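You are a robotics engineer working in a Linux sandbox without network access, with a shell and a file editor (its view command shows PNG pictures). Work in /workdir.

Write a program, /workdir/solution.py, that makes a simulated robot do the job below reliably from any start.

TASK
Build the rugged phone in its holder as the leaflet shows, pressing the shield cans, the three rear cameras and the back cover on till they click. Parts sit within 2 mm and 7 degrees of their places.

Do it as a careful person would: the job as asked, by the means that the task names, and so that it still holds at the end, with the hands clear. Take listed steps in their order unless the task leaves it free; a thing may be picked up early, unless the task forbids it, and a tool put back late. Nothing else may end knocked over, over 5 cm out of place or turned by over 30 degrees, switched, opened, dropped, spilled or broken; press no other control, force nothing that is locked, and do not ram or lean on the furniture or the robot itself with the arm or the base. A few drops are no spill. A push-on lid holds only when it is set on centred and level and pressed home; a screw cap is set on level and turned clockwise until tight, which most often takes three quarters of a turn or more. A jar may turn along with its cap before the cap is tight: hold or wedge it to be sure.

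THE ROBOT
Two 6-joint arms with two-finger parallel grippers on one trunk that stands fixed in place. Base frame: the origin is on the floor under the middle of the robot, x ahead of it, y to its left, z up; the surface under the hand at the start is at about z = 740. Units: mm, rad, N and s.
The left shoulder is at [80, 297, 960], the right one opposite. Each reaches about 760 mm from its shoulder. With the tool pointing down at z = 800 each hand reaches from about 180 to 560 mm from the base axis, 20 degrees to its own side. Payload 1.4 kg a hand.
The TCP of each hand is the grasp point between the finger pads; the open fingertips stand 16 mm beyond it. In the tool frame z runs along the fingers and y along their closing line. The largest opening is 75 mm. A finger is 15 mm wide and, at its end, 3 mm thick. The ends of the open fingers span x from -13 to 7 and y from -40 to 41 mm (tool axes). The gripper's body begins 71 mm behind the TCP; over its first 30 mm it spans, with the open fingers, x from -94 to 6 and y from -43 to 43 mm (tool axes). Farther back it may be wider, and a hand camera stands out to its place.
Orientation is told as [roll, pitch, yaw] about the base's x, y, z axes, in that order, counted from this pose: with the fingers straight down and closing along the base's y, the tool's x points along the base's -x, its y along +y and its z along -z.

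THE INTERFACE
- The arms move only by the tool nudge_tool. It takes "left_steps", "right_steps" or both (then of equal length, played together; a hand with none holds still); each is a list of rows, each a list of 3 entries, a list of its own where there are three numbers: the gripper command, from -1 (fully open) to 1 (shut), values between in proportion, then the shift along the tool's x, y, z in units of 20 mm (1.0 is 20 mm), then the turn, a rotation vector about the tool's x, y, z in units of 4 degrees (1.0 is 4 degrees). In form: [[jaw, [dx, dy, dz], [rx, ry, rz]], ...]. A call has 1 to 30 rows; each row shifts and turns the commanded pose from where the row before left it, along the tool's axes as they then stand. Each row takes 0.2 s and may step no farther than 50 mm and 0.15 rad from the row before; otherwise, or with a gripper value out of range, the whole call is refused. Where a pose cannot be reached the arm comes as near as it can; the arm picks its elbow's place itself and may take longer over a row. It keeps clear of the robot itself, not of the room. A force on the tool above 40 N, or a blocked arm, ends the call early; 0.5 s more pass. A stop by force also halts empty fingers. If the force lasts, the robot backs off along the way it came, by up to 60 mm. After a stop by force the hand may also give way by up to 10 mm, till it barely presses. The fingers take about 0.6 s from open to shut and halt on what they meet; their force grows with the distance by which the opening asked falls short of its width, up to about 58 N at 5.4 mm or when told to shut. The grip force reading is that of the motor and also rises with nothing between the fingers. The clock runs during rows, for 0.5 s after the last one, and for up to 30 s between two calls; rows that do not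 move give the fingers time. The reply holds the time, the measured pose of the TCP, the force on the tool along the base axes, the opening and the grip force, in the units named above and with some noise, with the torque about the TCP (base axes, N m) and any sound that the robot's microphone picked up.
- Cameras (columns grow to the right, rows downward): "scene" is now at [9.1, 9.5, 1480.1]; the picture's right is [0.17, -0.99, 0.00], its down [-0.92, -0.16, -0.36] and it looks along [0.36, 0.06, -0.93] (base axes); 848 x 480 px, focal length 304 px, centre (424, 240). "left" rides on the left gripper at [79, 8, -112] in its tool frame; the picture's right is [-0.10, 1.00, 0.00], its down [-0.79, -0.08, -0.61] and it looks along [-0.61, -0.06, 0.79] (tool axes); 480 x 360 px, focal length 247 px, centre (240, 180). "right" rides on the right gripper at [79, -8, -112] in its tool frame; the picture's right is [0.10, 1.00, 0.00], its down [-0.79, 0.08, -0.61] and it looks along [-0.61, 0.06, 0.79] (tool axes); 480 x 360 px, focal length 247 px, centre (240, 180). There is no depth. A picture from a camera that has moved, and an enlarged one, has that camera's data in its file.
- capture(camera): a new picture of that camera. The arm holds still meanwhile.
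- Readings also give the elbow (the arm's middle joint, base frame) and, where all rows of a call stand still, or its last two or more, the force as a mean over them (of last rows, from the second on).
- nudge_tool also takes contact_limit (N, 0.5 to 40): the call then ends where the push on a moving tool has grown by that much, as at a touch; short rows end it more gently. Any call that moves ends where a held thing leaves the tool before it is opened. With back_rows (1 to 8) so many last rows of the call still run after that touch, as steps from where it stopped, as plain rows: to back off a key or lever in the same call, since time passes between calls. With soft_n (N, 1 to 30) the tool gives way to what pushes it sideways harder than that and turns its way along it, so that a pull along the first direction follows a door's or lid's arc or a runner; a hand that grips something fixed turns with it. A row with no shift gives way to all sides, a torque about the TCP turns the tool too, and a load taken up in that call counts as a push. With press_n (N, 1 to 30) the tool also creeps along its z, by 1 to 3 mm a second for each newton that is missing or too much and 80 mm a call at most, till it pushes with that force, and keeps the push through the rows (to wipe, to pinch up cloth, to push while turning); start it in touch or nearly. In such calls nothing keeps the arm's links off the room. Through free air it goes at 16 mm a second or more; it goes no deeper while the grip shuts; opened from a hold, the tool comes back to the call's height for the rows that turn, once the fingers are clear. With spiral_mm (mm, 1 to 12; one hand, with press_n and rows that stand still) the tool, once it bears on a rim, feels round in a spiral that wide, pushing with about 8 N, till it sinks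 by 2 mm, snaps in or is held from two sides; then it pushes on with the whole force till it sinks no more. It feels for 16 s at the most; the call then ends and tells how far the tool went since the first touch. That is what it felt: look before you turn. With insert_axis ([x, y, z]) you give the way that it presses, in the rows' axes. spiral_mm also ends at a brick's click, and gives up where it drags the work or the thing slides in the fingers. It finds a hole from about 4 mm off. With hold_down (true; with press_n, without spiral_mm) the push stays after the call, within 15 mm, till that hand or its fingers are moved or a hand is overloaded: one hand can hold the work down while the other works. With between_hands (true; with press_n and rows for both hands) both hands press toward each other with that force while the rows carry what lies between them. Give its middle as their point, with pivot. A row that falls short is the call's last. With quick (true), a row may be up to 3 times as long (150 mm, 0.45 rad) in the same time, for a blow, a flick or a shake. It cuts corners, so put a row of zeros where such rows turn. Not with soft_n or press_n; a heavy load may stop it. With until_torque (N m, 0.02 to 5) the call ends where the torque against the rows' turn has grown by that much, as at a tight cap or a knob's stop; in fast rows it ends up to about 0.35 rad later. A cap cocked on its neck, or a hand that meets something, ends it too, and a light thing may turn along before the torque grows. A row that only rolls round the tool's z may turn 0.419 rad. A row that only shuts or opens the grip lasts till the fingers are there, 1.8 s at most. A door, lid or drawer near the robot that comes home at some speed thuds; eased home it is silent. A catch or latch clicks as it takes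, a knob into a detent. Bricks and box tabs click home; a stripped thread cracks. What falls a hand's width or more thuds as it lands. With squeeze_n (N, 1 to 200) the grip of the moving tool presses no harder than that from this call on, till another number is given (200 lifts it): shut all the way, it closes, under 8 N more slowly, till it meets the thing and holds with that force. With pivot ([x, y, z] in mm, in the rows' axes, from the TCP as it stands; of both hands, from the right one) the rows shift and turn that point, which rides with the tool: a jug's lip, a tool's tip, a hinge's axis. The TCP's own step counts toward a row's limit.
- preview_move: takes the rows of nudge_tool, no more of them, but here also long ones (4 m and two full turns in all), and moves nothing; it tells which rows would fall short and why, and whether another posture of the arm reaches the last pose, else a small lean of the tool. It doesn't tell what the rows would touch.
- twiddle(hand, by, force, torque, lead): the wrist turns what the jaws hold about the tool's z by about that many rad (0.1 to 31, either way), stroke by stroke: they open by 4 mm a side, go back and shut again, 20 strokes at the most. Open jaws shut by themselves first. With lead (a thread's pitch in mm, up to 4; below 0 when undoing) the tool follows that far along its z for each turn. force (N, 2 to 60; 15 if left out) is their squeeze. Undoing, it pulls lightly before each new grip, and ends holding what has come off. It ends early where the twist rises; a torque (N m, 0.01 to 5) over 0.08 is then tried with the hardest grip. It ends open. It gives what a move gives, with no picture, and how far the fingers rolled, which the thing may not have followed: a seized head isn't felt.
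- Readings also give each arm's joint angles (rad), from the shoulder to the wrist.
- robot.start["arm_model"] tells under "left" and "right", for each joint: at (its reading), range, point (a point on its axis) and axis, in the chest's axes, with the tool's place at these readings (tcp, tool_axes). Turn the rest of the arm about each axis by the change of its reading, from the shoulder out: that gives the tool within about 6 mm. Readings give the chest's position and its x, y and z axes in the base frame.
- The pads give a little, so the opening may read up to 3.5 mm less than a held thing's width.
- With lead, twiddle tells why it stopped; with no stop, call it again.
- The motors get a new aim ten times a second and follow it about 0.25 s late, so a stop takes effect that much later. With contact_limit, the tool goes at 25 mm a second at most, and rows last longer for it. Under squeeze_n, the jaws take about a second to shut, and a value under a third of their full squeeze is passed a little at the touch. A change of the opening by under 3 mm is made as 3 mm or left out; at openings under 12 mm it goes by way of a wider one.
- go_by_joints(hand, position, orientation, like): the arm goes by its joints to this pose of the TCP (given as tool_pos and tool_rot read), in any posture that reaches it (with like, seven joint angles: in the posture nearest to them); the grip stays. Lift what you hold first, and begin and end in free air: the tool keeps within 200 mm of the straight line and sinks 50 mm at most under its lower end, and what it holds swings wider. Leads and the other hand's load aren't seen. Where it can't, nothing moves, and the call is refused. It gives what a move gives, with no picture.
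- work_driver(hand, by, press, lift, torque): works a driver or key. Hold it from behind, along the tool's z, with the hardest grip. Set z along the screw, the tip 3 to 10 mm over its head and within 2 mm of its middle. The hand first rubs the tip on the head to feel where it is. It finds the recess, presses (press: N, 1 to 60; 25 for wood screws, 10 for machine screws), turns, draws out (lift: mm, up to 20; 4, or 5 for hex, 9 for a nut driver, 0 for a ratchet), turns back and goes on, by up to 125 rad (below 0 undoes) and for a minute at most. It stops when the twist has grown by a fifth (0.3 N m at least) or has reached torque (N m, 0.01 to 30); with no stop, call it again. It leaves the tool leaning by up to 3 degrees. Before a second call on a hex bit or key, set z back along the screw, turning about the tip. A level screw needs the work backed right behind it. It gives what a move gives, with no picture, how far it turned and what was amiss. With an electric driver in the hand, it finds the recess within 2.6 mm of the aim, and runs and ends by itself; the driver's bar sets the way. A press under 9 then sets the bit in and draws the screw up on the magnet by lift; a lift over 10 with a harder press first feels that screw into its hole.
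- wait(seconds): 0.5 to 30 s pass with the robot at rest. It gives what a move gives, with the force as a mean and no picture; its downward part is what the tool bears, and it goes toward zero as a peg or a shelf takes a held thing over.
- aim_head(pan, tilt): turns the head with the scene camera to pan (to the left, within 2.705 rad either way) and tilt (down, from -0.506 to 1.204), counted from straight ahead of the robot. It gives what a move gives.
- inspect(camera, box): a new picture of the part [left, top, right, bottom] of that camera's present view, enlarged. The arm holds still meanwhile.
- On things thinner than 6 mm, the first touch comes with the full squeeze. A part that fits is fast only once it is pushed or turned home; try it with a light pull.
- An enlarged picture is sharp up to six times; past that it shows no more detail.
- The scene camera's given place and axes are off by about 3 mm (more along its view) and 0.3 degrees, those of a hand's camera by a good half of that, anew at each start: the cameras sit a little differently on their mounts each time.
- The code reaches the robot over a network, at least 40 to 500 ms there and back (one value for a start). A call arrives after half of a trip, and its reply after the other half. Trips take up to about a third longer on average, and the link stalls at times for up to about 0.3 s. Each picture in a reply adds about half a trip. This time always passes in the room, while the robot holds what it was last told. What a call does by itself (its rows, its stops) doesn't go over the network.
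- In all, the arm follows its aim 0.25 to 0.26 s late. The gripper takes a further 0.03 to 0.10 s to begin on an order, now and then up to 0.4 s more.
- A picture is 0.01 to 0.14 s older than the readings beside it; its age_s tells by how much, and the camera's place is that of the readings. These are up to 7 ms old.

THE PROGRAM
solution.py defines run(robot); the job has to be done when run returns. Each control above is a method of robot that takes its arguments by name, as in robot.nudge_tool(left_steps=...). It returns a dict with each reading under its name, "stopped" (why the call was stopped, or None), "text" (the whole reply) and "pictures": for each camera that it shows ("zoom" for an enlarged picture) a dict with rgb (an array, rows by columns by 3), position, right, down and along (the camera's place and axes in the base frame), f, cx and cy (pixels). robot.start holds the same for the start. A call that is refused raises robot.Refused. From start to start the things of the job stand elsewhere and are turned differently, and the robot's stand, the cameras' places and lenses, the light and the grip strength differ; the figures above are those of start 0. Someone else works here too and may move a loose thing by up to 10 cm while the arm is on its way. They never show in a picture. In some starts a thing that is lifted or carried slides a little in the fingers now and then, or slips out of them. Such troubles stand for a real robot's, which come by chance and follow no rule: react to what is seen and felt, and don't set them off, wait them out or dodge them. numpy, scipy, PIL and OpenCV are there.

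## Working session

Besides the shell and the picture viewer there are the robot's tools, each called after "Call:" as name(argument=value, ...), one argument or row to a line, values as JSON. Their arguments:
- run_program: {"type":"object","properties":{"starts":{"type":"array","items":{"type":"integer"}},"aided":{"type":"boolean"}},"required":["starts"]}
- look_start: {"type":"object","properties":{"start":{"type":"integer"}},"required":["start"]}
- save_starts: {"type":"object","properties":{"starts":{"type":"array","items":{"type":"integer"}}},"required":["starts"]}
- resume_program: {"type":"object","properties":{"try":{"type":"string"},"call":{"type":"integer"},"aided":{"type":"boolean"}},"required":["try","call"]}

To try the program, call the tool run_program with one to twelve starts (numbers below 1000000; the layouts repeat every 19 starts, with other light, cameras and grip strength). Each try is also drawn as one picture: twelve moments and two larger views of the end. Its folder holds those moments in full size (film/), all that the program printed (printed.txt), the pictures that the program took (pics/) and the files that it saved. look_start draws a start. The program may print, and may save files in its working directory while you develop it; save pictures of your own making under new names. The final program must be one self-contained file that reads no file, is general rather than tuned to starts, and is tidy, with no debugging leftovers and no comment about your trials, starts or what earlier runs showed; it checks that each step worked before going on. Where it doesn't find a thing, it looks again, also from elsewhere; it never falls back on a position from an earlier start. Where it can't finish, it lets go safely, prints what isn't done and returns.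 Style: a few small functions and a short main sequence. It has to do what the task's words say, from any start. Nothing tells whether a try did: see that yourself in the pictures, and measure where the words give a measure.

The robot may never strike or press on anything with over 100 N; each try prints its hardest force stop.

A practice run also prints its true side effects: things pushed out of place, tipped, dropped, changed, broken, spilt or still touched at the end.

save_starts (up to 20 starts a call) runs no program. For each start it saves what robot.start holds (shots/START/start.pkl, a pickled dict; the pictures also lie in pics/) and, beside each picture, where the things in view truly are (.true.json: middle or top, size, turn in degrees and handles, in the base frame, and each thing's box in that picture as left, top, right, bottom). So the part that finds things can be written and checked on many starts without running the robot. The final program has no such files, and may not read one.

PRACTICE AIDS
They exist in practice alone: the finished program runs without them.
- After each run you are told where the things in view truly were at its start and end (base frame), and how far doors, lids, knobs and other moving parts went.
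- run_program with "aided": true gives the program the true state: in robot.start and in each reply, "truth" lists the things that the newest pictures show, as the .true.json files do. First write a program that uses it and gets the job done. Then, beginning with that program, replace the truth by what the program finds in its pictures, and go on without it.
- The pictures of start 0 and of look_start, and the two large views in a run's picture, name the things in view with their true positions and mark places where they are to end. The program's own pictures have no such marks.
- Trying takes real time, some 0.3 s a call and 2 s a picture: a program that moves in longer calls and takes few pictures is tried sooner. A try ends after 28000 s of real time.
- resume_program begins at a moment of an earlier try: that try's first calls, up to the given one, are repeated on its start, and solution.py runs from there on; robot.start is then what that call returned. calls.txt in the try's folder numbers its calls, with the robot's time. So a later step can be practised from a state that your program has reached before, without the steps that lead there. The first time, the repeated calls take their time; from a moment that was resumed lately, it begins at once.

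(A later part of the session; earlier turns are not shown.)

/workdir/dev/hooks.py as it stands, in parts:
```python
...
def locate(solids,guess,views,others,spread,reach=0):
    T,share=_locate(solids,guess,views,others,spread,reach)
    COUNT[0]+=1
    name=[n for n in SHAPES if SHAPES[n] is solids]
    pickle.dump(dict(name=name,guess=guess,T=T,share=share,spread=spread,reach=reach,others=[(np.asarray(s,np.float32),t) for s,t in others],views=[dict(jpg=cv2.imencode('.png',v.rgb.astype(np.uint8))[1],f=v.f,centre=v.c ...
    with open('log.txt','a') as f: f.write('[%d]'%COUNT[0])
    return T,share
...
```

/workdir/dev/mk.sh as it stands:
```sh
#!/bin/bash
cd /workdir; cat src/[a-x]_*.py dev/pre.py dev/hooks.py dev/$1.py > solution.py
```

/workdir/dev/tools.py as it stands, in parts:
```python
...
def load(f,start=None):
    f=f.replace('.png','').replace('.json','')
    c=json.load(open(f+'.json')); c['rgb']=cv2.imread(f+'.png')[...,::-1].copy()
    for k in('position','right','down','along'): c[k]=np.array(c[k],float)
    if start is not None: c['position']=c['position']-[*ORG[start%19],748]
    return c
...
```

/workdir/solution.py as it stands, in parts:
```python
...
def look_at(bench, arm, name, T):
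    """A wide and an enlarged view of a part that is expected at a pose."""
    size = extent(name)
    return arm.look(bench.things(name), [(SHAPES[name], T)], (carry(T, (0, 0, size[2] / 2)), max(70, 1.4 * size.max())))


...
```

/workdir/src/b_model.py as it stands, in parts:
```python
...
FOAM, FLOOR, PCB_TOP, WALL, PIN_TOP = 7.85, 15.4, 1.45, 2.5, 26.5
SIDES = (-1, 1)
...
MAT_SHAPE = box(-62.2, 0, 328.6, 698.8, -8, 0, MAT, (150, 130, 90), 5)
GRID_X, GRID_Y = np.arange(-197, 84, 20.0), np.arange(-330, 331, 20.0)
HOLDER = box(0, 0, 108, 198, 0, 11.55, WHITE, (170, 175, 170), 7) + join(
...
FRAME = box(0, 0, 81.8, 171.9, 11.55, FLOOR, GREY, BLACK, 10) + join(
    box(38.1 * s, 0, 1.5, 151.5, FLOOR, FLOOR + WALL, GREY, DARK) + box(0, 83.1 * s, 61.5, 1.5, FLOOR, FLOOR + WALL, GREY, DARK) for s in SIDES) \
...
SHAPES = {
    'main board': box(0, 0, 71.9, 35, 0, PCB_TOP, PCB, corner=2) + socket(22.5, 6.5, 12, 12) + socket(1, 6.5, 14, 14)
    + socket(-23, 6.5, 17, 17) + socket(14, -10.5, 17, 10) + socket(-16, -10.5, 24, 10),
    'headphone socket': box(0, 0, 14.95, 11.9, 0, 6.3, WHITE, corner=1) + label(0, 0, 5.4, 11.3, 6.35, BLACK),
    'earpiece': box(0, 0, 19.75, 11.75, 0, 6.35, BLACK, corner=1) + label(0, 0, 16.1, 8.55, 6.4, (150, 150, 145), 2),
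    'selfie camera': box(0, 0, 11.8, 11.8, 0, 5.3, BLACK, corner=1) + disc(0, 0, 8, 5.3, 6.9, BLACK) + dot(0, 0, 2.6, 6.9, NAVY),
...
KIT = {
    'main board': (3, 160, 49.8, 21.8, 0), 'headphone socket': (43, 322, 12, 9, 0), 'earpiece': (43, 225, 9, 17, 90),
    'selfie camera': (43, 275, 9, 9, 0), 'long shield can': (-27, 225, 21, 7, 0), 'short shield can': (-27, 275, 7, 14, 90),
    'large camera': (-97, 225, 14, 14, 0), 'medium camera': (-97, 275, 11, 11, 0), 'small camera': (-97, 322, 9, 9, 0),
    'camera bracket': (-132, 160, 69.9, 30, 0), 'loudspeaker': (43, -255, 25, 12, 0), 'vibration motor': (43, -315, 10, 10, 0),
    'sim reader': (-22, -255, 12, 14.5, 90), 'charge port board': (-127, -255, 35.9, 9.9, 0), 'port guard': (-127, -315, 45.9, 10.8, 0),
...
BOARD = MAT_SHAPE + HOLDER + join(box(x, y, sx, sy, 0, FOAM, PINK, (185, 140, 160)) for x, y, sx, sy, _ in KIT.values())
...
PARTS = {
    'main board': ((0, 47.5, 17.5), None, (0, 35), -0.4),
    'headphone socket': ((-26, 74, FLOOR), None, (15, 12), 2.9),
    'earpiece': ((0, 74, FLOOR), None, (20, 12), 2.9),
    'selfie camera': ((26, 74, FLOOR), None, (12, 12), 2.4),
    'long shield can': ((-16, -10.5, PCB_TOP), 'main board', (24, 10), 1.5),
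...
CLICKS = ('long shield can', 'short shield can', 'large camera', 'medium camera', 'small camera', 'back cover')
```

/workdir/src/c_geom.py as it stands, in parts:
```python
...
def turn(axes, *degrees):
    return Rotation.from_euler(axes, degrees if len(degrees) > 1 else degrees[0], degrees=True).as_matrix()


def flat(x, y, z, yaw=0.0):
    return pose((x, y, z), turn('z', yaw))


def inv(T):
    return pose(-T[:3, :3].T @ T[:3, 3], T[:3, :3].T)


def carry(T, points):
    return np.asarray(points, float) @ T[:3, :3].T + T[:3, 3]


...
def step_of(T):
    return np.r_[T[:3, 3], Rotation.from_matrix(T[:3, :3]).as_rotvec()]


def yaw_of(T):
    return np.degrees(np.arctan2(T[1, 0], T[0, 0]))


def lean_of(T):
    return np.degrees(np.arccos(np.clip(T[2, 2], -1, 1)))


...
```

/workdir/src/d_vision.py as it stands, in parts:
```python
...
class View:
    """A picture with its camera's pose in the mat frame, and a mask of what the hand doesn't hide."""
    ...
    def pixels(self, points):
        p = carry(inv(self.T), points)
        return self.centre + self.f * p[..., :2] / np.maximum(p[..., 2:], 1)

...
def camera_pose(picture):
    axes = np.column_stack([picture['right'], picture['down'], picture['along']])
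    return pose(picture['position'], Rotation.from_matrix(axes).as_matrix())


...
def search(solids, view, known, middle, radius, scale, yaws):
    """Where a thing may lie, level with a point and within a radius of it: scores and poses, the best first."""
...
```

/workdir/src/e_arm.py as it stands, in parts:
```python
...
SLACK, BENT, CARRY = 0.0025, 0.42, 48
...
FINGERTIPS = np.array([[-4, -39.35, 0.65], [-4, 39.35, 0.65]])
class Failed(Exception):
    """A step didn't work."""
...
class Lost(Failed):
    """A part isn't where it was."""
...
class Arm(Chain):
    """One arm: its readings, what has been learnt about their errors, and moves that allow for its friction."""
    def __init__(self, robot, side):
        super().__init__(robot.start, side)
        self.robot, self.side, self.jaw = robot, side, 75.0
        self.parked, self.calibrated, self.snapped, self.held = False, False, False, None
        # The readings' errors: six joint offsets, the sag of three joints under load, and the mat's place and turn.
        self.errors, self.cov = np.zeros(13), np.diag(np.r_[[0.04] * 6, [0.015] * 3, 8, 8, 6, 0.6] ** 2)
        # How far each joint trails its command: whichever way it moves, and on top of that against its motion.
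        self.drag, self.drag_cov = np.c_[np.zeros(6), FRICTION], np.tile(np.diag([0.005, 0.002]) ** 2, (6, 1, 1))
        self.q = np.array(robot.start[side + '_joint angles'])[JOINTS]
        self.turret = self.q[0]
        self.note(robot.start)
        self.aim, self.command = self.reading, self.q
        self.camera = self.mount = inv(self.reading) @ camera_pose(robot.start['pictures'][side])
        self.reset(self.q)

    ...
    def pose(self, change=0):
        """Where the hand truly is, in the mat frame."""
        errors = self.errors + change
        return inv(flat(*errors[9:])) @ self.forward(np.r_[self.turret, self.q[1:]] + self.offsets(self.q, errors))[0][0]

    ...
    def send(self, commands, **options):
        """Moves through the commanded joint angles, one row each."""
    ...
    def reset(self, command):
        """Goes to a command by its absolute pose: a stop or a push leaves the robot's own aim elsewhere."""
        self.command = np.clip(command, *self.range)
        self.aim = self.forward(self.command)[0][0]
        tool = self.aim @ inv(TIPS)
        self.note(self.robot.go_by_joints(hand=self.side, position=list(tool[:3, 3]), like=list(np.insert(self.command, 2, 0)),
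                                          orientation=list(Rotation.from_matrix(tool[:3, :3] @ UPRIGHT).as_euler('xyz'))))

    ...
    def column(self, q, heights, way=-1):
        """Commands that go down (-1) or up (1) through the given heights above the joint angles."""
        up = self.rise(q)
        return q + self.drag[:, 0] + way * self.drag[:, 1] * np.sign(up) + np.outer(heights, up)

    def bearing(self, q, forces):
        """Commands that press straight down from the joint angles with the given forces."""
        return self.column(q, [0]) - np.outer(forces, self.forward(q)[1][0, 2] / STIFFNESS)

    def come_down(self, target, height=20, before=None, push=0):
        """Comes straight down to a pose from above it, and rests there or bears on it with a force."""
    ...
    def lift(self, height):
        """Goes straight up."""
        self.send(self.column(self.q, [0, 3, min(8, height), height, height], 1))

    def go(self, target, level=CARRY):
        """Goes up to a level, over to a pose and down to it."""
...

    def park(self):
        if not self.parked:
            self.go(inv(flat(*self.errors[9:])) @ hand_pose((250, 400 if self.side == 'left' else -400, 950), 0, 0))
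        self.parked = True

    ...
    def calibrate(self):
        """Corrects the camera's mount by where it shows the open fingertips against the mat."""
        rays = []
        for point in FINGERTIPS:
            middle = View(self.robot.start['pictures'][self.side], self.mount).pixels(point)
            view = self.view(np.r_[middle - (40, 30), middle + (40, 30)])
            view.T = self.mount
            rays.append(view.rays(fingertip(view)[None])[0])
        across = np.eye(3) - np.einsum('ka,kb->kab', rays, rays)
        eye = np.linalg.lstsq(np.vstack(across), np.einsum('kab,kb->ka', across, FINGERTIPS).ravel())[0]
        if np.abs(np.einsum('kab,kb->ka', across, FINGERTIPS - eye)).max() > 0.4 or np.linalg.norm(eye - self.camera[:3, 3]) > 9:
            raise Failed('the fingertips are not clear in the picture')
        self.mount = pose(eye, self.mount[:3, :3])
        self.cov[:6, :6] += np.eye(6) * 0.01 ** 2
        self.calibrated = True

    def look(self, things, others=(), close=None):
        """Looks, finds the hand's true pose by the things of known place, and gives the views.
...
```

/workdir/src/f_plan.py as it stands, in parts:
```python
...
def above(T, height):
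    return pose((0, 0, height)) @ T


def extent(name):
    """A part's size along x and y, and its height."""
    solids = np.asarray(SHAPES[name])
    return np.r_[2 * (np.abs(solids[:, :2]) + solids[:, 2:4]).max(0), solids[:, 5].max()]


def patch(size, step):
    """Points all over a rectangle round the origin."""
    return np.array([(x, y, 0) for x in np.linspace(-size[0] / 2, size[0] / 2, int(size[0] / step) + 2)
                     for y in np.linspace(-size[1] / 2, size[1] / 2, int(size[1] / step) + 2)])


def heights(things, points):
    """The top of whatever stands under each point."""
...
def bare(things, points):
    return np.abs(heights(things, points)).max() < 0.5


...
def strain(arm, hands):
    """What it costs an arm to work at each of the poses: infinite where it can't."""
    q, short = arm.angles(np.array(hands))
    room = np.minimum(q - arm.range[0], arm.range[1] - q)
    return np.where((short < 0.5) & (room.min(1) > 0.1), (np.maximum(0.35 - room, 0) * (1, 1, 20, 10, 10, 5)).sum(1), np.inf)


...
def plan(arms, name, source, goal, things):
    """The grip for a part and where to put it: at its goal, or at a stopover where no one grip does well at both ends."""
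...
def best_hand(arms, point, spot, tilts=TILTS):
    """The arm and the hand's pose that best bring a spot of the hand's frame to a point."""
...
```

```bash
cd /workdir && cat runs/025*/log.txt | cut -c1-220 | head -120; ls runs/025*/ | head -30; cat dev/lib.py dev/t17.py dev/t22.py
```

```text
mount [1.83 0.87 1.53]
main board 0.52 0 5 0 12 plan 0.1
[1]  pick 0 0 share 0.84 off [-0.17 -0.17 12.49] [ 0.33 -0.08  0.1 ] dz 12.43
  pick 0 1 share 0.84 off [ 1.51 -0.74  0.17] [ 0.1  -0.31  0.1 ] dz 0.3
  pick 0 2 share 0.84 off [ 0.52 -0.16  0.56] [ 0.05 -0.2   0.21] dz 0.6
  pick 0 3 share 0.84 off [-1.82  0.51 -0.23] [-0.08  0.2  -0.13] dz -0.39
  pick 0 4 share 0.84 off [-1.07 -0.39  0.2 ] [-0.09  0.09 -0.24] dz 0.11
[2]  pick 1 0 share 0.81 off [-1.15 -0.23  0.4 ] [-0.15  0.03 -0.1 ] dz 0.3
[3]  gripped 34.1 of 35 28.3 share 0.81 in hand [ 1.04 -0.06 -0.42] [-0.02 -0.11  0.11]
[4]    held share 0.8 slid [ 0.08 -0.01 -0.1 ] [-0.   -0.07  0.01] width 34.1
[5]    held share 0.78 slid [ 0.07 -0.01 -0.06] [-0.11 -0.31  0.02] width 34.1
  down 0 read [ 0.5  -0.08 -0.03] seen [0.31 0.03 0.34] [-0.28 -0.07 -0.07] F [-0.8 -0.4  5.7] None
[6]  left 0.8 [0.22 0.05 0.12] [ 0.01 -0.11 -0.05]
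time 56 72.5
headphone socket 1.07 270 5 0 12 plan 0.2
[7]  pick 0 0 share 0.85 off [ 1.69  1.61 14.44] [ 0.27  0.17 -0.1 ] dz 14.53
  pick 0 1 share 0.85 off [ 1.44 -0.57 -0.61] [-0.22 -0.09  0.01] dz -0.48
  pick 0 2 share 0.85 off [-0.12  0.39 -1.38] [ 0.06 -0.1   0.07] dz -1.38
  pick 0 3 share 0.85 off [ 1.58  1.05 -0.23] [-0.11 -0.1   0.01] dz -0.09
  pick 0 4 share 0.85 off [0.45 0.79 0.06] [ 0.06 -0.22  0.07] dz 0.1
[8]  pick 1 0 share 0.66 off [1.21 0.74 0.22] [ 0.05 -0.23 -0.02] dz 0.32
  pick 1 1 share 0.66 off [ 0.76 -0.42  0.67] [-0.21  0.07  0.1 ] dz 0.73
  pick 1 2 share 0.66 off [-0.15 -0.88 -0.55] [ 0.01  0.06 -0.01] dz -0.56
  pick 1 3 share 0.66 off [-0.01 -0.57 -0.76] [ 0.01 -0.11  0.1 ] dz -0.76
  pick 1 4 share 0.66 off [-0.35  0.44  0.26] [ 0.07 -0.    0.1 ] dz 0.23
[9]  pick 2 0 share 0.63 off [-0.73 -0.15  0.05] [ 0.03 -0.    0.14] dz -0.01
[10]  gripped 13.9 of 15 29.1 share 0.78 in hand [-0.03 -1.05 -0.11] [-0.1   0.15  0.  ]
[11]    held share 0.85 slid [-0.   -0.12  0.03] [-0.7   0.06  0.07] width 13.9
[12]    held share 0.78 slid [-0.02  0.1  -0.05] [0.6  0.16 0.05] width 13.9
  down 0 read [-0.35  0.4  -0.13] seen [0.04 0.6  0.23] [ 1.24 -0.01 -0.01] F [-0.7 -1.   8.1] None
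[13]  left 0.92 [0.2  0.99 0.77] [-0.8  -0.23 -0.12]
time 55 141.6
earpiece 0.77 270 5 0 8 plan 0.2
[14]  pick 0 0 share 0.94 off [ 0.56  3.   15.18] [-0.16 -0.03  0.15] dz 15.18
  pick 0 1 share 0.94 off [-0.75 -0.44 -0.67] [ 0.06  0.16 -0.02] dz -0.73
  pick 0 2 share 0.94 off [-0.01  0.85 -0.63] [ 0.07 -0.07  0.21] dz -0.63
  pick 0 3 share 0.94 off [0.58 1.65 0.31] [ 0.07 -0.12  0.21] dz 0.36
[15]  pick 1 0 share 0.93 off [0.43 0.63 0.05] [-0.12 -0.08 -0.05] dz 0.09
[16]  gripped 18.9 of 20 26.3 share 1.0 in hand [-0.09  0.43 -0.12] [ 0.14 -0.19  0.09]
[17]    held share 0.99 slid [ 0.   -0.07 -0.05] [-0.23 -0.15 -0.06] width 18.9
[18]    held share 0.71 slid [-0.01 -0.01  0.01] [-0.12  0.05  0.06] width 18.9
  down 0 read [ 0.47 -0.58 -0.38] seen [ 0.2   0.06 -0.36] [-0.2   0.05  0.39] F [-0.4  1.   7.1] None
[19]  left 0.67 [ 0.2   0.01 -0.4 ] [-0.36 -0.01  0.36]
time 46 191.9
selfie camera 0.52 270 5 0 12 plan 0.1
[20]  pick 0 0 share 0.86 off [ 0.86  1.36 15.06] [ 0.36  0.14 -0.59] dz 15.07
  pick 0 1 share 0.86 off [ 0.28 -0.25 -0.23] [-0.25 -0.13 -0.08] dz -0.21
[21]  pick 1 0 share 0.85 off [ 0.35 -0.38 -0.36] [-0.25 -0.18 -0.05] dz -0.33
[22]  gripped 11.0 of 12 27.5 share 0.58 in hand [-0.32  0.19 -0.03] [0.48 0.11 0.21]
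[23]    held share 0.38 slid [ 0.03 -0.11  0.09] [-0.4  -0.04 -0.13] width 11.0
[24]    held share 0.06 slid [ 0.03  0.06 -0.03] [ 0.01  0.03 -0.  ] width 11.0
  down 0 read [-0.02  0.38  0.31] seen [0.14 0.17 0.31] [0.29 0.03 0.11] F [-0.1  0.1  5.6] None
[25]  left 0.65 [ 0.36  0.33 -0.12] [ 0.71  0.72 -0.61]
time 40 231.3
long shield can 0.52 0 5 0 12 plan 0.2
[26]  pick 0 0 share 0.92 off [ 1.34  0.99 14.77] [-0.48  0.06  0.03] dz 14.83
  pick 0 1 share 0.92 off [0.49 0.08 0.12] [-0.06  0.12  0.26] dz 0.16
[27]  pick 1 0 share 0.89 off [ 0.4   0.01 -0.23] [-0.21  0.37  0.19] dz -0.19
[28]  gripped 8.8 of 10 34.7 share 0.8 in hand [-0.37 -0.1   0.23] [ 0.39 -0.75  0.15]
[29]    held share 0.87 slid [-0.01  0.01  0.01] [-0.06 -0.06 -0.  ] width 8.8
[30]    held share 0.86 slid [-0.01  0.03  0.01] [ 0.3  -0.07 -0.11] width 8.8
  down 0 read [-0.28  0.52  0.55] seen [ 0.08 -0.31  1.25] [ 0.13 -0.09  0.  ] F [ 0.4 -0.1  4.9] None
[31]  left 0.95 [ 0.08 -0.32  1.33] [ 1.74 -0.72  0.25]
  press 3 [-0.24  0.55  1.09] F [-0.7  0.1  7.1] [] []
  press 6 [-0.36  0.93  0.5 ] F [ 0.4 -0.6  6.2] [] []
  press 9 [-0.77  1.17 -0.59] F [-0.7  0.2  9.2] ['heard: snap'] []
  press 12 [-0.84  1.29 -0.88] F [ 1.9 -1.2 14.8] [] []
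  press 15 [-0.86  1.57 -1.08] F [-0.6  0.  16.2] [] []
  press 18 [-1.16  1.6  -1.47] F [-0.2  1.1 18.3] [] []
  press 21 [-1.34  1.88 -1.77] F [-0.9 -0.1 21.9] [] []
  press 24 [-2.04  2.33 -2.56] F [-0.4 -0.1 24.8] [] []
  press 27 [-3.8   2.97 -4.04] F [-1.2 -0.1 27. ] [] []
[32]  pressed 0.99 [-0.03  0.    0.42] [ 1.21 -0.59 -0.1 ]
time 103 302.2
short shield can 0.52 0 5 0 12 plan 0.2
[33]  pick 0 0 share 0.93 off [ 2.94 -0.27 13.84] [-0.21  0.35  0.1 ] dz 14.04
  pick 0 1 share 0.93 off [-0.01  1.3   0.03] [ 0.23 -0.08 -0.01] dz 0.02
[34]  pick 1 0 share 0.91 off [-0.46  1.41  0.06] [0.12 0.17 0.04] dz 0.02
[35]  gripped 8.8 of 10 34.0 share 0.85 in hand [ 0.65 -0.14 -0.14] [ 0.32 -1.    0.11]
[36]    held share 0.85 slid [0.04 0.02 0.03] [ 0.17 -0.76 -0.09] width 8.8
[37]    held share 0.83 slid [-0.02  0.02  0.04] [ 0.23 -0.53 -0.17] width 8.8
  down 0 read [-0.69 -0.04  0.3 ] seen [-0.29 -0.08  0.99] [-0.32  0.18 -0.02] F [-0.6 -0.3  6.3] None
[38]  left 0.75 [-0.21 -0.19  2.12] [ 1.35 -0.49 -0.86]
  press 3 [ 0.48 -0.75  0.86] F [-0.2 -0.4  6.7] [] []
  press 6 [ 0.45 -0.46  0.57] F [-0.8 -0.3  7.3] [] []
  press 9 [ 0.38 -0.33 -0.13] F [ 0.4 -0.3 10.7] [] []
  press 12 [-0.26 -0.03 -1.31] F [ 0.   0.1 13.7] ['heard: snap'] []
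  press 15 [-0.5   0.07 -1.71] F [ 0.2 -0.9 15.8] [] []
  press 18 [-0.69  0.35 -2.  ] F [-0.1 -0.4 17.8] [] []
  press 21 [-1.04  0.34 -2.59] F [-1.1  0.4 21.3] [] []
  press 24 [-1.39  0.78 -3.08] F [-0.7  0.2 23.6] [] []
  press 27 [-3.42  1.61 -4.25] F [ 0.3 -0.1 26.5] [] []
[39]  pressed 0.77 [-0.44  0.05  0.75] [ 1.4  -0.62 -0.65]
time 100 374.5
large camera 0.52 270 5 0 12 plan 0.2
[40]  pick 0 0 share 0.84 off [ 0.89 -2.31 11.61] [-0.03 -0.23  0.24] dz 11.65
  pick 0 1 share 0.84 off [ 0.75  0.52 -0.05] [-0.14  0.18 -0.1 ] dz 0.02
[41]  pick 1 0 share 0.77 off [ 0.72  0.3  -0.29] [-0.07  0.22 -0.26] dz -0.22
[42]  gripped 16.1 of 17 26.2 share 0.67 in hand [-0.1   0.61  0.26] [-0.63  0.04 -0.16]
[43]    held share 0.66 slid [ 0.24 -0.13 -0.08] [-0.29  0.13  0.04] width 16.1
[44]    held share 0.62 slid [ 0.12  0.23 -0.03] [1.03 0.16 0.2 ] width 16.1
  down 0 read [-0.61 -0.86 -0.36] seen [-0.61 -0.34  0.02] [ 1.22 -0.17  0.05] F [ 0.4 -0.1  6.8] None
[45]  left 0.89 [-0.47  0.53  1.46] [ 0.29 -0.34  0.24]
  press 3 [-0.12 -0.51  0.04] F [ 0.4 -0.2  5.1] [] []
  press 6 [-0.34 -0.43 -0.35] F [-2.1  0.3  7.8] [] []
  press 9 [-0.28 -0.08 -0.75] F [ 0.5 -0.1 11.3] [] []
  press 12 [-0.45 -0.04 -1.04] F [-1.  -0.5 13.3] [] []
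  press 15 [-0.57 -0.04 -1.24] F [-0.3 -1.4 17. ] [] []
  press 18 [-0.67  0.06 -1.44] F [ 0.8 -0.1 20.6] [] []
  press 21 [-1.    0.02 -1.73] F [-1.9  0.8 22.4] [] []
  press 24 [-2.8   1.04 -2.61] F [-0.7  0.3 25.6] [] []
  press 27 [-4.06  1.49 -4.68] F [ 0.   0.1 27.2] [] []
[46]  pressed 0.88 [-1.21 -0.2   0.69] [ 0.58 -0.08  0.63]
time 85 451.2
medium camera 0.83 0 15 0 12 plan 0.2
[47]  pick 0 0 share 0.69 off [ 3.33 -1.78 12.54] [-0.44  0.42  0.23] dz 12.98
  pick 0 1 share 0.69 off [-0.18 -0.33  1.35] [-0.01 -0.23 -0.05] dz 1.26
  pick 0 2 share 0.69 off [0.73 0.67 0.08] [-0.04 -0.28 -0.16] dz 0.27
[48]  pick 1 0 share 0.66 off [ 1.13 -0.    0.07] [-0.08 -0.26 -0.05] dz 0.36
[49]  gripped 13.0 of 14 28.4 share 0.41 in hand [-1.65 -0.41 -0.47] [-0.11  0.31 -0.11]
calls.txt
film
film.png
loc001.pkl
loc002.pkl
loc003.pkl
loc004.pkl
loc005.pkl
loc006.pkl
loc007.pkl
loc008.pkl
loc009.pkl
loc010.pkl
loc011.pkl
loc012.pkl
loc013.pkl
loc014.pkl
loc015.pkl
loc016.pkl
loc017.pkl
loc018.pkl
loc019.pkl
loc020.pkl
loc021.pkl
loc022.pkl
loc023.pkl
loc024.pkl
loc025.pkl
loc026.pkl
loc027.pkl
import glob,json,pickle,os,sys,time
for f in sorted(glob.glob('/workdir/src/[a-x]_*.py')): exec(compile(open(f).read(),f,'exec'))
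np.set_printoptions(precision=2,suppress=True,linewidth=160)
ORG={0:(410,86),1:(560,-64),2:(510,-14),3:(410,-14),4:(460,86),5:(460,86),6:(510,-14),7:(460,86),8:(460,36),9:(510,86),10:(410,86),11:(460,-14),12:(560,136),13:(410,86),14:(510,36),15:(510,-14),16:(460,36),17:(510,136),18:(510,86)}
def loadpic(f):
    f=f.replace('.png','').replace('.json','')
    c=json.load(open(f+'.json')); c['rgb']=cv2.imread(f+'.png')[...,::-1].copy(); return c
def loadview(f,start):
    c=loadpic(f); v=View(c,pose(-np.array([*ORG[start%19],748.]))@camera_pose(c)); v.name=f; return v
def kit_things(skip=()):
    return [(BOARD,np.eye(4)),(FRAME,np.eye(4))]+[(SHAPES[n],flat(k[0],k[1],FOAM,k[4])) for n,k in KIT.items() if n in SHAPES and n not in skip and n!='camera bracket']
def draw(view,edges,s=2,reach=3):
    im=cv2.resize(view.rgb.astype(np.uint8)[...,::-1],None,fx=s,fy=s,interpolation=cv2.INTER_CUBIC)
    m=cv2.resize(view.free,im.shape[1::-1],interpolation=cv2.INTER_NEAREST)==0
    im[m]=im[m]//2+np.array([60,0,60],np.uint8)
    for e in edges:
        if not len(e.points): continue
        f,st=peaks(e.responses(reach),np.zeros(len(e.points)),1.0)
        for p,ok in zip(view.pixels(e.points),(st>.35)&(abs(f)<1.2)):
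            cv2.circle(im,tuple(np.rint(((p+.5)*s-.5)*16).astype(int)),16,(0,255,0) if ok else (0,0,255),-1,cv2.LINE_AA,4)
    return im
def sheet(ims,cols,out):
    h=max(i.shape[0] for i in ims); w=max(i.shape[1] for i in ims)
    M=np.zeros((-(-len(ims)//cols)*h,cols*w,3),np.uint8)
    for k,i in enumerate(ims): M[k//cols*h:k//cols*h+i.shape[0],k%cols*w:k%cols*w+i.shape[1]]=i
    cv2.imwrite(out,M)
def rectify(v,T,x0,x1,y0,y1,s=8,grid=5,gain=1.):
    # picture right = +x, up = +y in the frame T
    xs=np.arange(x0,x1,1/s)+.5/s; ys=np.arange(y1,y0,-1/s)-.5/s
    P=np.stack(np.broadcast_arrays(xs[None,:],ys[:,None],0.),-1)
    im=np.clip(v.sample(v.pixels(carry(T,P)))*gain,0,255).astype(np.uint8)[...,::-1].copy()
    for x in range(int(np.ceil(x0/grid))*grid,int(x1)+1,grid):
        for y in range(int(np.ceil(y0/grid))*grid,int(y1)+1,grid):
            cv2.circle(im,(int((x-x0)*s),int((y1-y)*s)),1,(0,255,0) if x%10 or y%10 else (0,0,255),-1)
        if x%10==0: cv2.putText(im,str(x),(int((x-x0)*s)-8,12),0,0.4,(0,255,255),1)
    for y in range(int(np.ceil(y0/10))*10,int(y1)+1,10): cv2.putText(im,str(y),(0,int((y1-y)*s)+4),0,0.4,(0,255,255),1)
    return im
exec(open('/workdir/dev/lib.py').read())
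BR={0:(-194,197,-20),1:(-154,355,93),2:(-156,341,157),3:(-171,247,78),4:(-81,145,175),5:(-22,338,-64),6:(-215,200,-35),7:(-178,342,118),8:(-161,260,-106),9:(-172,184,122),10:(-201,140,-126),11:(-170,285,-139),12:(-19,315,120),13:(-190,258,178),14:(-46,177,73),15:(-161,295,136),16:(-176,339,47),17:(-179,203,135),18:(-182,219,-129)}
class Fake:
    def __init__(s,n): s.start=pickle.load(open('/workdir/shots/%d/start.pkl'%n,'rb'))
    def go_by_joints(s,**k): return s.start
def fake_arms(n):
    r=Fake(n); arms=[Arm(r,'left'),Arm(r,'right')]
    for a in arms: a.errors[9:12]=[*ORG[n],748]
    return arms
if __name__=='__main__':
  for n in map(int,sys.argv[1:]):
    arms=fake_arms(n); where={k:flat(x,y,FOAM,yaw) for k,(x,y,_,_,yaw) in KIT.items()}
    where['camera bracket']=flat(*BR[n][:2],3*(n in(4,9))+6*(n==14),BR[n][2]+90); where['back cover']=flat(-150,0,0,37*n)
    out=[]; t=time.time()
    for name in PARTS:
        place,base=PARTS[name][:2]; goal=(where[base] if base else np.eye(4))@pose(place)
        things=[(BOARD,np.eye(4)),(FRAME,np.eye(4))]+[(SHAPES[k],T) for k,T in where.items() if k!=name]
        txt=name[:9]+':'
        for leg in range(3):
            try: g,to=plan(arms,name,where[name],goal,things)
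            except Failed as e: txt+='FAIL'; where[name]=goal; break
            txt+='%s%d/%d c%.1f g%g,%g'%(g.arm.side[0],g.yaw,g.tilt,g.cost,*g.gaps); where[name]=to
            if to is goal: break
            txt+=' VIA(%d,%d,%d) '%(*to[:2,3],yaw_of(to))
        out.append(txt)
    print(n,round(time.time()-t),' | '.join(out))
exec(open('/workdir/dev/lib.py').read())
for s in range(19):
    c=loadpic('shots/%d/pics/000_scene'%s); v=View(c,camera_pose(c)); t=time.time()
    f=search(BOARD+FRAME,v,[],(480,0,748),420,0.3,range(-180,180,3))
    T,sh=locate(BOARD+FRAME,f[0][1],[v],[],(10,10,1,.1,.1,2))
    other=[x[0] for x in f if abs(yaw_of(x[1]))>10][0]
    print(s,round(f[0][0],3),round(other,3),f[0][1][:3,3]-[*ORG[s],748],round(yaw_of(f[0][1])),'|',T[:3,3]-[*ORG[s],748],round(yaw_of(T),2),round(sh,2),round(time.time()-t,1))
```

View /workdir/start0/pics/000_scene.png

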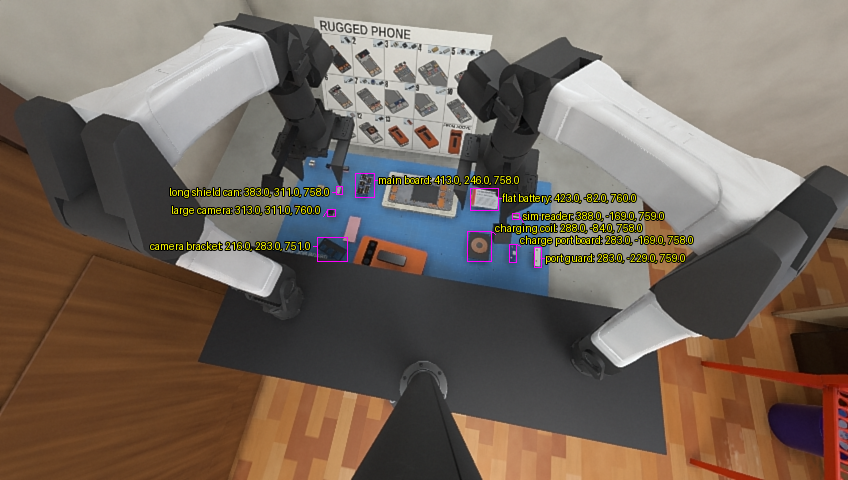

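```bash
cd /workdir && cat > src/g_job.py <<'EOF'


# ---------------------------------------------------------------- finding

# How far a part may be from where it is expected, along and about its axes.
RESTING, HELD, LOOSE = (3, 3, 0.05, 0.3, 0.3, 8), (0.4, 0.4, 0.3, 1.5, 1.5, 1.5), (6, 6, 6, 12, 12, 8)
STATIONS = [(x, y, 0) for x in (-150, 0) for y in (-270, -90, 90, 270)]
UNPACKED = ('camera bracket', 'back cover')


class Bench:
    """The arms, and what lies where in the mat frame."""

    def __init__(self, robot):
        self.robot, self.arms, self.mat = robot, [Arm(robot, side) for side in ('left', 'right')], None
        self.where = {name: flat(x, y, FOAM, yaw) for name, (x, y, _, _, yaw) in KIT.items() if name not in UNPACKED}
        self.lost = {}

    def things(self, *skip):
        return [(BOARD, np.eye(4)), (FRAME, np.eye(4))] + [(SHAPES[name], T) for name, T in self.where.items() if name not in skip]

    def goal(self, name):
        place, base = PARTS[name][:2]
        return (self.where[base] if base else np.eye(4)) @ pose(place)

    def take(self, arm):
        """Gets an arm ready to work over the mat, with the other one out of its way."""
        for other in self.arms:
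            if other is not arm:
                other.park()
        if not arm.calibrated:
            calibrate(self, arm)


def find_mat(bench):
    """Finds the mat with the head's camera, and tells the arms where it is."""
    for arm in bench.arms:
        arm.park()
    for pan, tilt in ((0, 1.0), (0.5, 1.0), (-0.5, 1.0), (0, 0.7)):
        picture = bench.robot.aim_head(pan=pan, tilt=tilt)['pictures'].get('scene') or bench.robot.capture(camera='scene')['pictures']['scene']
        view = View(picture, camera_pose(picture))
        guess = search(BOARD + FRAME, view, [], (480, 0, 748), 420, 0.3, range(-180, 180, 3))[0][1]
        bench.mat, share = locate(BOARD + FRAME, guess, [view], [], (10, 10, 1, 0.1, 0.1, 2))
        say('mat', bench.mat[:3, 3], round(yaw_of(bench.mat), 2), round(share, 2))
        if share > 0.35:
            for arm in bench.arms:
                arm.errors[9:] = *bench.mat[:3, 3], yaw_of(bench.mat)
            return
    raise Failed('the mat is not in sight')


def overview(bench):
    """An enlarged view of the mat from the head, with both hands out of the way."""
    for arm in bench.arms:
        arm.park()
    picture = bench.robot.capture(camera='scene')['pictures']['scene']
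    corners = View(picture, inv(bench.mat) @ camera_pose(picture)).pixels(patch((400, 780), 1000) + MAT_MIDDLE)
    corners = np.clip(corners, 0, picture['rgb'].shape[1::-1])
    picture = bench.robot.inspect(camera='scene', box=[*map(float, corners.min(0)), *map(float, corners.max(0))])['pictures']['zoom']
    return View(picture, inv(bench.mat) @ camera_pose(picture))


def calibrate(bench, arm):
    """Takes an arm's first bearings from high up, then checks its camera's mount over bare mat."""
    point = np.array([-60, 130 if arm.side == 'left' else -130, 90])
    hand, arm.jaw = best_hand([arm], point, (0, 0, 0))[1], 75
    arm.go(hand)
    arm.look(bench.things())
    say('first look', arm.side, round(arm.share, 2), arm.errors)
    hand = pose((0, 0, 36), hand[:3, :3])
    eye, tips = carry(hand, arm.mount[:3, 3]), carry(hand, FINGERTIPS)
    behind = np.vstack([eye + (tip - eye) * eye[2] / (eye[2] - tip[2]) + patch((46, 40), 8) for tip in tips])
    spots = [spot for spot in sorted(SPOTS, key=lambda spot: np.linalg.norm(spot - point)) if bare(bench.things(), spot + behind)]
    hands = [pose(spot) @ hand for spot in spots]
    for k in np.argsort(strain(arm, hands).round(), kind='stable')[:12:3]:
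        arm.go(hands[k])
        arm.look(bench.things())
        if arm.calibrate():
            say('mount', arm.side, hands[k][:3, 3], step_of(inv(arm.camera) @ arm.mount)[:3], round(arm.share, 2))
            arm.look(bench.things())
            return
    raise Failed('the fingertips are not clear in the pictures')


def look_at(bench, arm, name, T):
    """A wide and an enlarged view of a part that is expected at a pose."""
    size = extent(name)
    return arm.look(bench.things(name), [(SHAPES[name], T)], (carry(T, (0, 0, size[2] / 2)), max(70, 1.4 * size.max())))


def survey(bench, point):
    """A wide view round a point, from a hand high over it."""
    arm, hand = best_hand(bench.arms, point, (0, 0, -130))
    bench.take(arm)
    arm.jaw = 75
    arm.go(hand)
    return arm.look(bench.things())[0]


def candidates(bench, name, view, middle, radius, scale):
    """The likeliest poses of a part on the mat in a view, no two alike."""
    chosen = []
    for score, T in search(SHAPES[name], view, bench.things(name), (*middle[:2], 0), radius, scale, range(-180, 180, 6)):
        if len(chosen) < 4 and all(abs(yaw_of(inv(other) @ T)) > 40 for other in chosen):
            say('   candidate', name, round(score, 3), T[:3, 3], round(yaw_of(T)))
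            chosen.append(T)
    return chosen


def sightings(bench, name):
    """Candidates for a part's pose from one viewpoint after another: near where it was, from the head, all over the mat."""
    if bench.lost.get(name) is not None:
        point = bench.lost[name][:3, 3] * (1, 1, 0)
        yield candidates(bench, name, survey(bench, point), point, 140, 1.2)
    yield candidates(bench, name, overview(bench), MAT_MIDDLE, 390, 0.7)
    for point in STATIONS:
        yield candidates(bench, name, survey(bench, point), point, 140, 1.2)


def examine(bench, name, guesses):
    """Looks at a loose part from two sides. Gives the share of its edges that is found, and its pose."""
    arm, hand = best_hand(bench.arms, guesses[0][:3, 3], (0, 0, -55))
    bench.take(arm)
    arm.jaw, views, solids, others = 75, [], SHAPES[name], bench.things(name)
    for s in SIDES:
        aside = hand @ pose((0, 45 * s, 0))
        arm.go(aside if strain(arm, [aside])[0] < np.inf else hand)
        views += look_at(bench, arm, name, guesses[0])
    starts = [T @ pose(rotation=turn('xy', *lean)) for T in guesses for lean in ((0, 0), (20, 0), (-20, 0), (0, 9), (0, -9))
              if np.linalg.norm(T[:3, 3] - guesses[0][:3, 3]) < 25]
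    T = max((locate(solids, T, views[::2], others, LOOSE, 12) for T in starts), key=lambda found: found[1])[0]
    T, share = locate(solids, T, views, others, LOOSE)
    say('   examined', name, round(share, 2), T[:3, 3], round(yaw_of(T), 1), 'lean', round(lean_of(T), 1))
    ground = heights(others, carry(T, patch(extent(name)[:2] - 2, 4))).max()
    if lean_of(T) < 3.5 and abs(T[2, 3] - ground) < 1.5:
        T, share = locate(solids, flat(*T[:2, 3], ground, yaw_of(T)), views, others, RESTING)
        say('   level', round(share, 2), T[:3, 3], round(yaw_of(T), 1))
    return share, T


def find(bench, name):
    """Searches for a part till it has been seen closely."""
    for guesses in sightings(bench, name):
        share, T = examine(bench, name, guesses)
        if share > 0.5:
            bench.where[name] = T
            bench.lost.pop(name, None)
            return
    raise Failed('the %s is not to be found' % name)


def survey_bench(bench):
    """Finds the mat and the parts that lie loose on it."""
    find_mat(bench)
    view = overview(bench)
    guesses = {name: candidates(bench, name, view, MAT_MIDDLE, 390, 0.7) for name in UNPACKED}
    bench.where.update({name: guesses[name][0] for name in UNPACKED})
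    for name in UNPACKED:
        share, bench.where[name] = examine(bench, name, guesses[name])
        if share < 0.5:
            del bench.where[name]
            find(bench, name)


# ---------------------------------------------------------------- handling

def see(bench, arm, name, spread, reach=0):
    """Looks at a part where it was last known to be, notes where it is, and gives the share of its edges found."""
    views = look_at(bench, arm, name, bench.where[name])
    bench.where[name], share = locate(SHAPES[name], bench.where[name], views, bench.things(name), spread, reach)
    return share


def pick(bench, grip):
    """Takes a part into the hand."""
    arm, name = grip.arm, grip.name
    bench.take(arm)
    arm.jaw = min(grip.width + grip.gaps[0], 75)
    arm.go(above(bench.where[name] @ grip.hand, 14))
    for attempt in range(7):
        share = see(bench, arm, name, RESTING, 4)
        if share < 0.45:
            raise Lost('the %s is not where it was' % name)
        target = bench.where[name] @ grip.hand
        for again in range(5):
            off, high = step_of(inv(target) @ arm.pose()), arm.pose()[2, 3] - target[2, 3]
            say('  pick', attempt, again, 'share', round(share, 2), round(arm.share, 2), 'off', off[:3], np.degrees(off[3:]), 'dz', round(high, 2))
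            if abs(high) < 0.45 + 0.05 * attempt and abs(off[0]) < 1.2 and abs(off[1]) < 2:
                break
            arm.come_down(target)
        if not again:
            break
    arm.grip(0, squeeze_n=30)
    share = see(bench, arm, name, (1, 1, 0.1, 1, 1, 3), 3)
    say('  gripped', round(arm.width, 2), 'of', grip.width, 'share', round(share, 2), 'in hand', brief(grip.hand @ inv(arm.pose()) @ bench.where[name]))
    if not -3.5 < arm.width - grip.width < 1:
        raise Lost('the fingers missed the ' + name)
    arm.held = inv(arm.pose()) @ bench.where.pop(name)


def see_held(bench, grip):
    """Looks at the part in the hand and gives its pose in the hand."""
    arm, name = grip.arm, grip.name
    views = look_at(bench, arm, name, arm.pose() @ arm.held)
    T, share = locate(SHAPES[name], arm.pose() @ arm.held, views, bench.things(name), HELD)
    say('    held share', round(share, 2), round(arm.share, 2), 'slid', brief(inv(arm.pose() @ arm.held) @ T), 'width', round(arm.width, 2))
    slid, better = locate(SHAPES[name], arm.pose() @ arm.held, views, bench.things(name), (4, 0.4, 3, 2, 8, 2), 8)
    if better > max(share + 0.12, 0.45):
        say('    SLID', round(better, 2), brief(inv(arm.pose() @ arm.held) @ slid))
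        T, arm.held = slid, inv(arm.pose()) @ slid
    return inv(arm.pose()) @ T


def put(bench, grip, goal):
    """Carries the held part to a goal, sets it down there and lets go."""
    arm, name = grip.arm, grip.name
    rim = max(heights(bench.things(), carry(goal, patch(extent(name)[:2] + 6, 1.5))).max() - goal[2, 3], 0)
    arm.go(above(goal @ inv(arm.held), rim + 6), CARRY + max(PARTS[name][3] - 3, 0))
    seen, arm.snapped = see_held(bench, grip), False
    for attempt in range(8):
        arm.come_down(above(goal @ inv(seen), 0.5), 18 + rim, push=4)
        seen = see_held(bench, grip)
        off = inv(goal) @ arm.pose() @ seen
        say('  down', attempt, 'rim', round(rim, 1), 'seen', brief(off), 'F', arm.force, 'snapped', arm.snapped)
        if off[2, 3] < (1.8 if name in CLICKS else 1.3):
            break
    else:
        raise Failed('the %s does not go in' % name)
    bench.where[name], arm.held = arm.pose() @ seen, None
    arm.send(arm.bearing(arm.q, [1, 0]))
    arm.grip(min(grip.width + grip.gaps[1], 75))
    arm.lift(14)
    share = see(bench, arm, name, (0.5, 0.5, 0.2, 2, 2, 3))
    say('  left', round(share, 2), brief(inv(goal) @ bench.where[name]))


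def press(bench, name):
    """Presses on a part with the shut fingers, harder and harder, till it clicks."""
    goal = bench.goal(name)
    arm, hand = best_hand(bench.arms, carry(goal, (0, 0, extent(name)[2])), (-5, 0, 0))
    bench.take(arm)
    arm.jaw, arm.snapped = 0, False
    arm.go(above(hand, 10))
    look_at(bench, arm, name, bench.where[name])
    arm.come_down(hand, push=3)
    q = arm.q
    try:
        for force in (8, 12, 16, 20, 24, 28, 32, 36):
            arm.send(arm.bearing(q, [force - 2, force, force]))
            say('  press', arm.side, force, arm.pose()[:3, 3] - hand[:3, 3], 'F', arm.force, arm.snapped)
            if arm.snapped:
                break
        arm.send(arm.bearing(q, [force / 2, 0]))
    except Stopped as why:
        say('  stopped', why, arm.snapped)
        arm.reset(arm.column(arm.q, [15], 1)[0])
    arm.lift(14)
    bench.where[name] = goal
    share = see(bench, arm, name, (0.5, 0.5, 0.2, 2, 2, 3))
    say('  pressed', round(share, 2), brief(inv(goal) @ bench.where[name]))


def move(bench, name, goal):
    """Takes a part to a goal, in as many legs as it needs. Tells whether it has clicked in there."""
    for _ in range(3):
        grip, place = plan(bench.arms, name, bench.where[name], goal, bench.things(name))
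        say(name, grip.arm.side, grip.yaw, grip.tilt, 'cost', round(grip.cost, 2), grip.gaps, '' if place is goal else ('via', place[:3, 3], yaw_of(place)), 'clock', grip.arm.reply['clock'])
        pick(bench, grip)
        put(bench, grip, place)
        if place is goal:
            return grip.arm.snapped
    raise Failed('the %s does not get to its place' % name)
EOF
python3 - <<'EOF'
import re
p='/workdir/src/e_arm.py'; s=open(p).read()
s=s.replace('''        """Corrects the camera's mount by where it shows the open fingertips against the mat."""''','''        """Corrects the camera's mount by where it shows the open fingertips against the mat. Tells whether that worked."""''')
s=s.replace('''        if np.abs(np.einsum('kab,kb->ka', across, FINGERTIPS - eye)).max() > 0.4 or np.linalg.norm(eye - self.camera[:3, 3]) > 9:
            raise Failed('the fingertips are not clear in the picture')
        self.mount = pose(eye, self.mount[:3, :3])
        self.cov[:6, :6] += np.eye(6) * 0.01 ** 2
        self.calibrated = True
''','''        miss = np.abs(np.einsum('kab,kb->ka', across, FINGERTIPS - eye)).max()
        say('tips', self.side, round(miss, 3), eye - self.camera[:3, 3])
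        if miss < 0.4 and np.linalg.norm(eye - self.camera[:3, 3]) < 9:
            self.mount, self.calibrated = pose(eye, self.mount[:3, :3]), True
            self.cov[:6, :6] += np.eye(6) * 0.01 ** 2
        return self.calibrated
''')
open(p,'w').write(s)
p='/workdir/src/b_model.py'; s=open(p).read()
s=s.replace("GRID_X, GRID_Y =","MAT_MIDDLE = np.array([*MAT_SHAPE[0][:2], 0])\nGRID_X, GRID_Y =")
open(p,'w').write(s)
p='/workdir/dev/hooks.py'; s=open(p).read()
s=s[:s.index('def park')]
s=s.replace("    COUNT[0]+=1\n","    if spread is LOOSE and reach or spread[0]==4: return T,share\n    COUNT[0]+=1\n")
s+='''def brief(T):
    s=step_of(T); return '%s %s'%(s[:3],np.degrees(s[3:]).round(1))
'''
open(p,'w').write(s)
EOF
cat >> dev/lib.py <<'EOF'
def say(*a):
    if VERBOSE: print(*a)
VERBOSE=True
def brief(T):
    s=step_of(T); return '%s %s'%(s[:3],np.degrees(s[3:]).round(1))
EOF
cat > dev/e13.py <<'EOF'
def run(robot):
    t=time.time(); bench=Bench(robot)
    survey_bench(bench)
    say('surveyed',round(time.time()-t),bench.arms[0].reply['clock'])
    for arm in bench.arms: bench.take(arm)
    for name in UNPACKED:
        T=bench.where[name]; say('FOUND',name,(bench.mat@T)[:3,3],round(yaw_of(T),1))
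        bench.lost[name]=pose((60,-70,0))@T
        next(sightings(bench,name))
    say('end',round(time.time()-t),bench.arms[0].reply['clock'])
EOF
dev/mk.sh e13; python3 -c "
import json;d=json.load(open('/workdir/shots/0/pics/000_scene.true.json'));print([(x['name'],x.get('centre'),x.get('size')) for x in (d if isinstance(d,list) else d['things'])])"
```

```text
[('earpiece', [453.0, 311.0, 759.0], [12.0, 20.0, 6.0]), ('selfie camera', [453.0, 361.0, 759.0], [12.0, 12.0, 7.0]), ('headphone socket', [453.0, 408.0, 759.0], [12.0, 15.0, 6.0]), ('vibration motor', [453.0, -229.0, 759.0], [13.0, 13.0, 7.0]), ('sim reader', [388.0, -169.0, 759.0], [15.0, 18.0, 6.0]), ('antenna strip', [398.0, -229.0, 759.0], [20.0, 5.0, 6.0]), ('antenna strip', [353.0, -229.0, 759.0], [20.0, 5.0, 6.0]), ('main board', [413.0, 246.0, 758.0], [35.0, 72.0, 4.0]), ('camera bracket', [216.0, 283.0, 751.0], [35.0, 72.0, 6.0]), ('charge port board', [283.0, -169.0, 758.0], [14.0, 46.0, 5.0]), ('port guard', [283.0, -229.0, 759.0], [14.0, 50.0, 6.0]), ('flat battery', [423.0, -82.0, 760.0], [74.0, 54.0, 8.0]), ('charging coil', [288.0, -84.0, 758.0], [56.0, 72.0, 5.0]), ('long shield can', [383.0, 311.0, 758.0], [10.0, 24.0, 4.0]), ('short shield can', [383.0, 361.0, 758.0], [10.0, 17.0, 4.0]), ('large camera', [313.0, 311.0, 760.0], [17.0, 17.0, 8.0])]
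```

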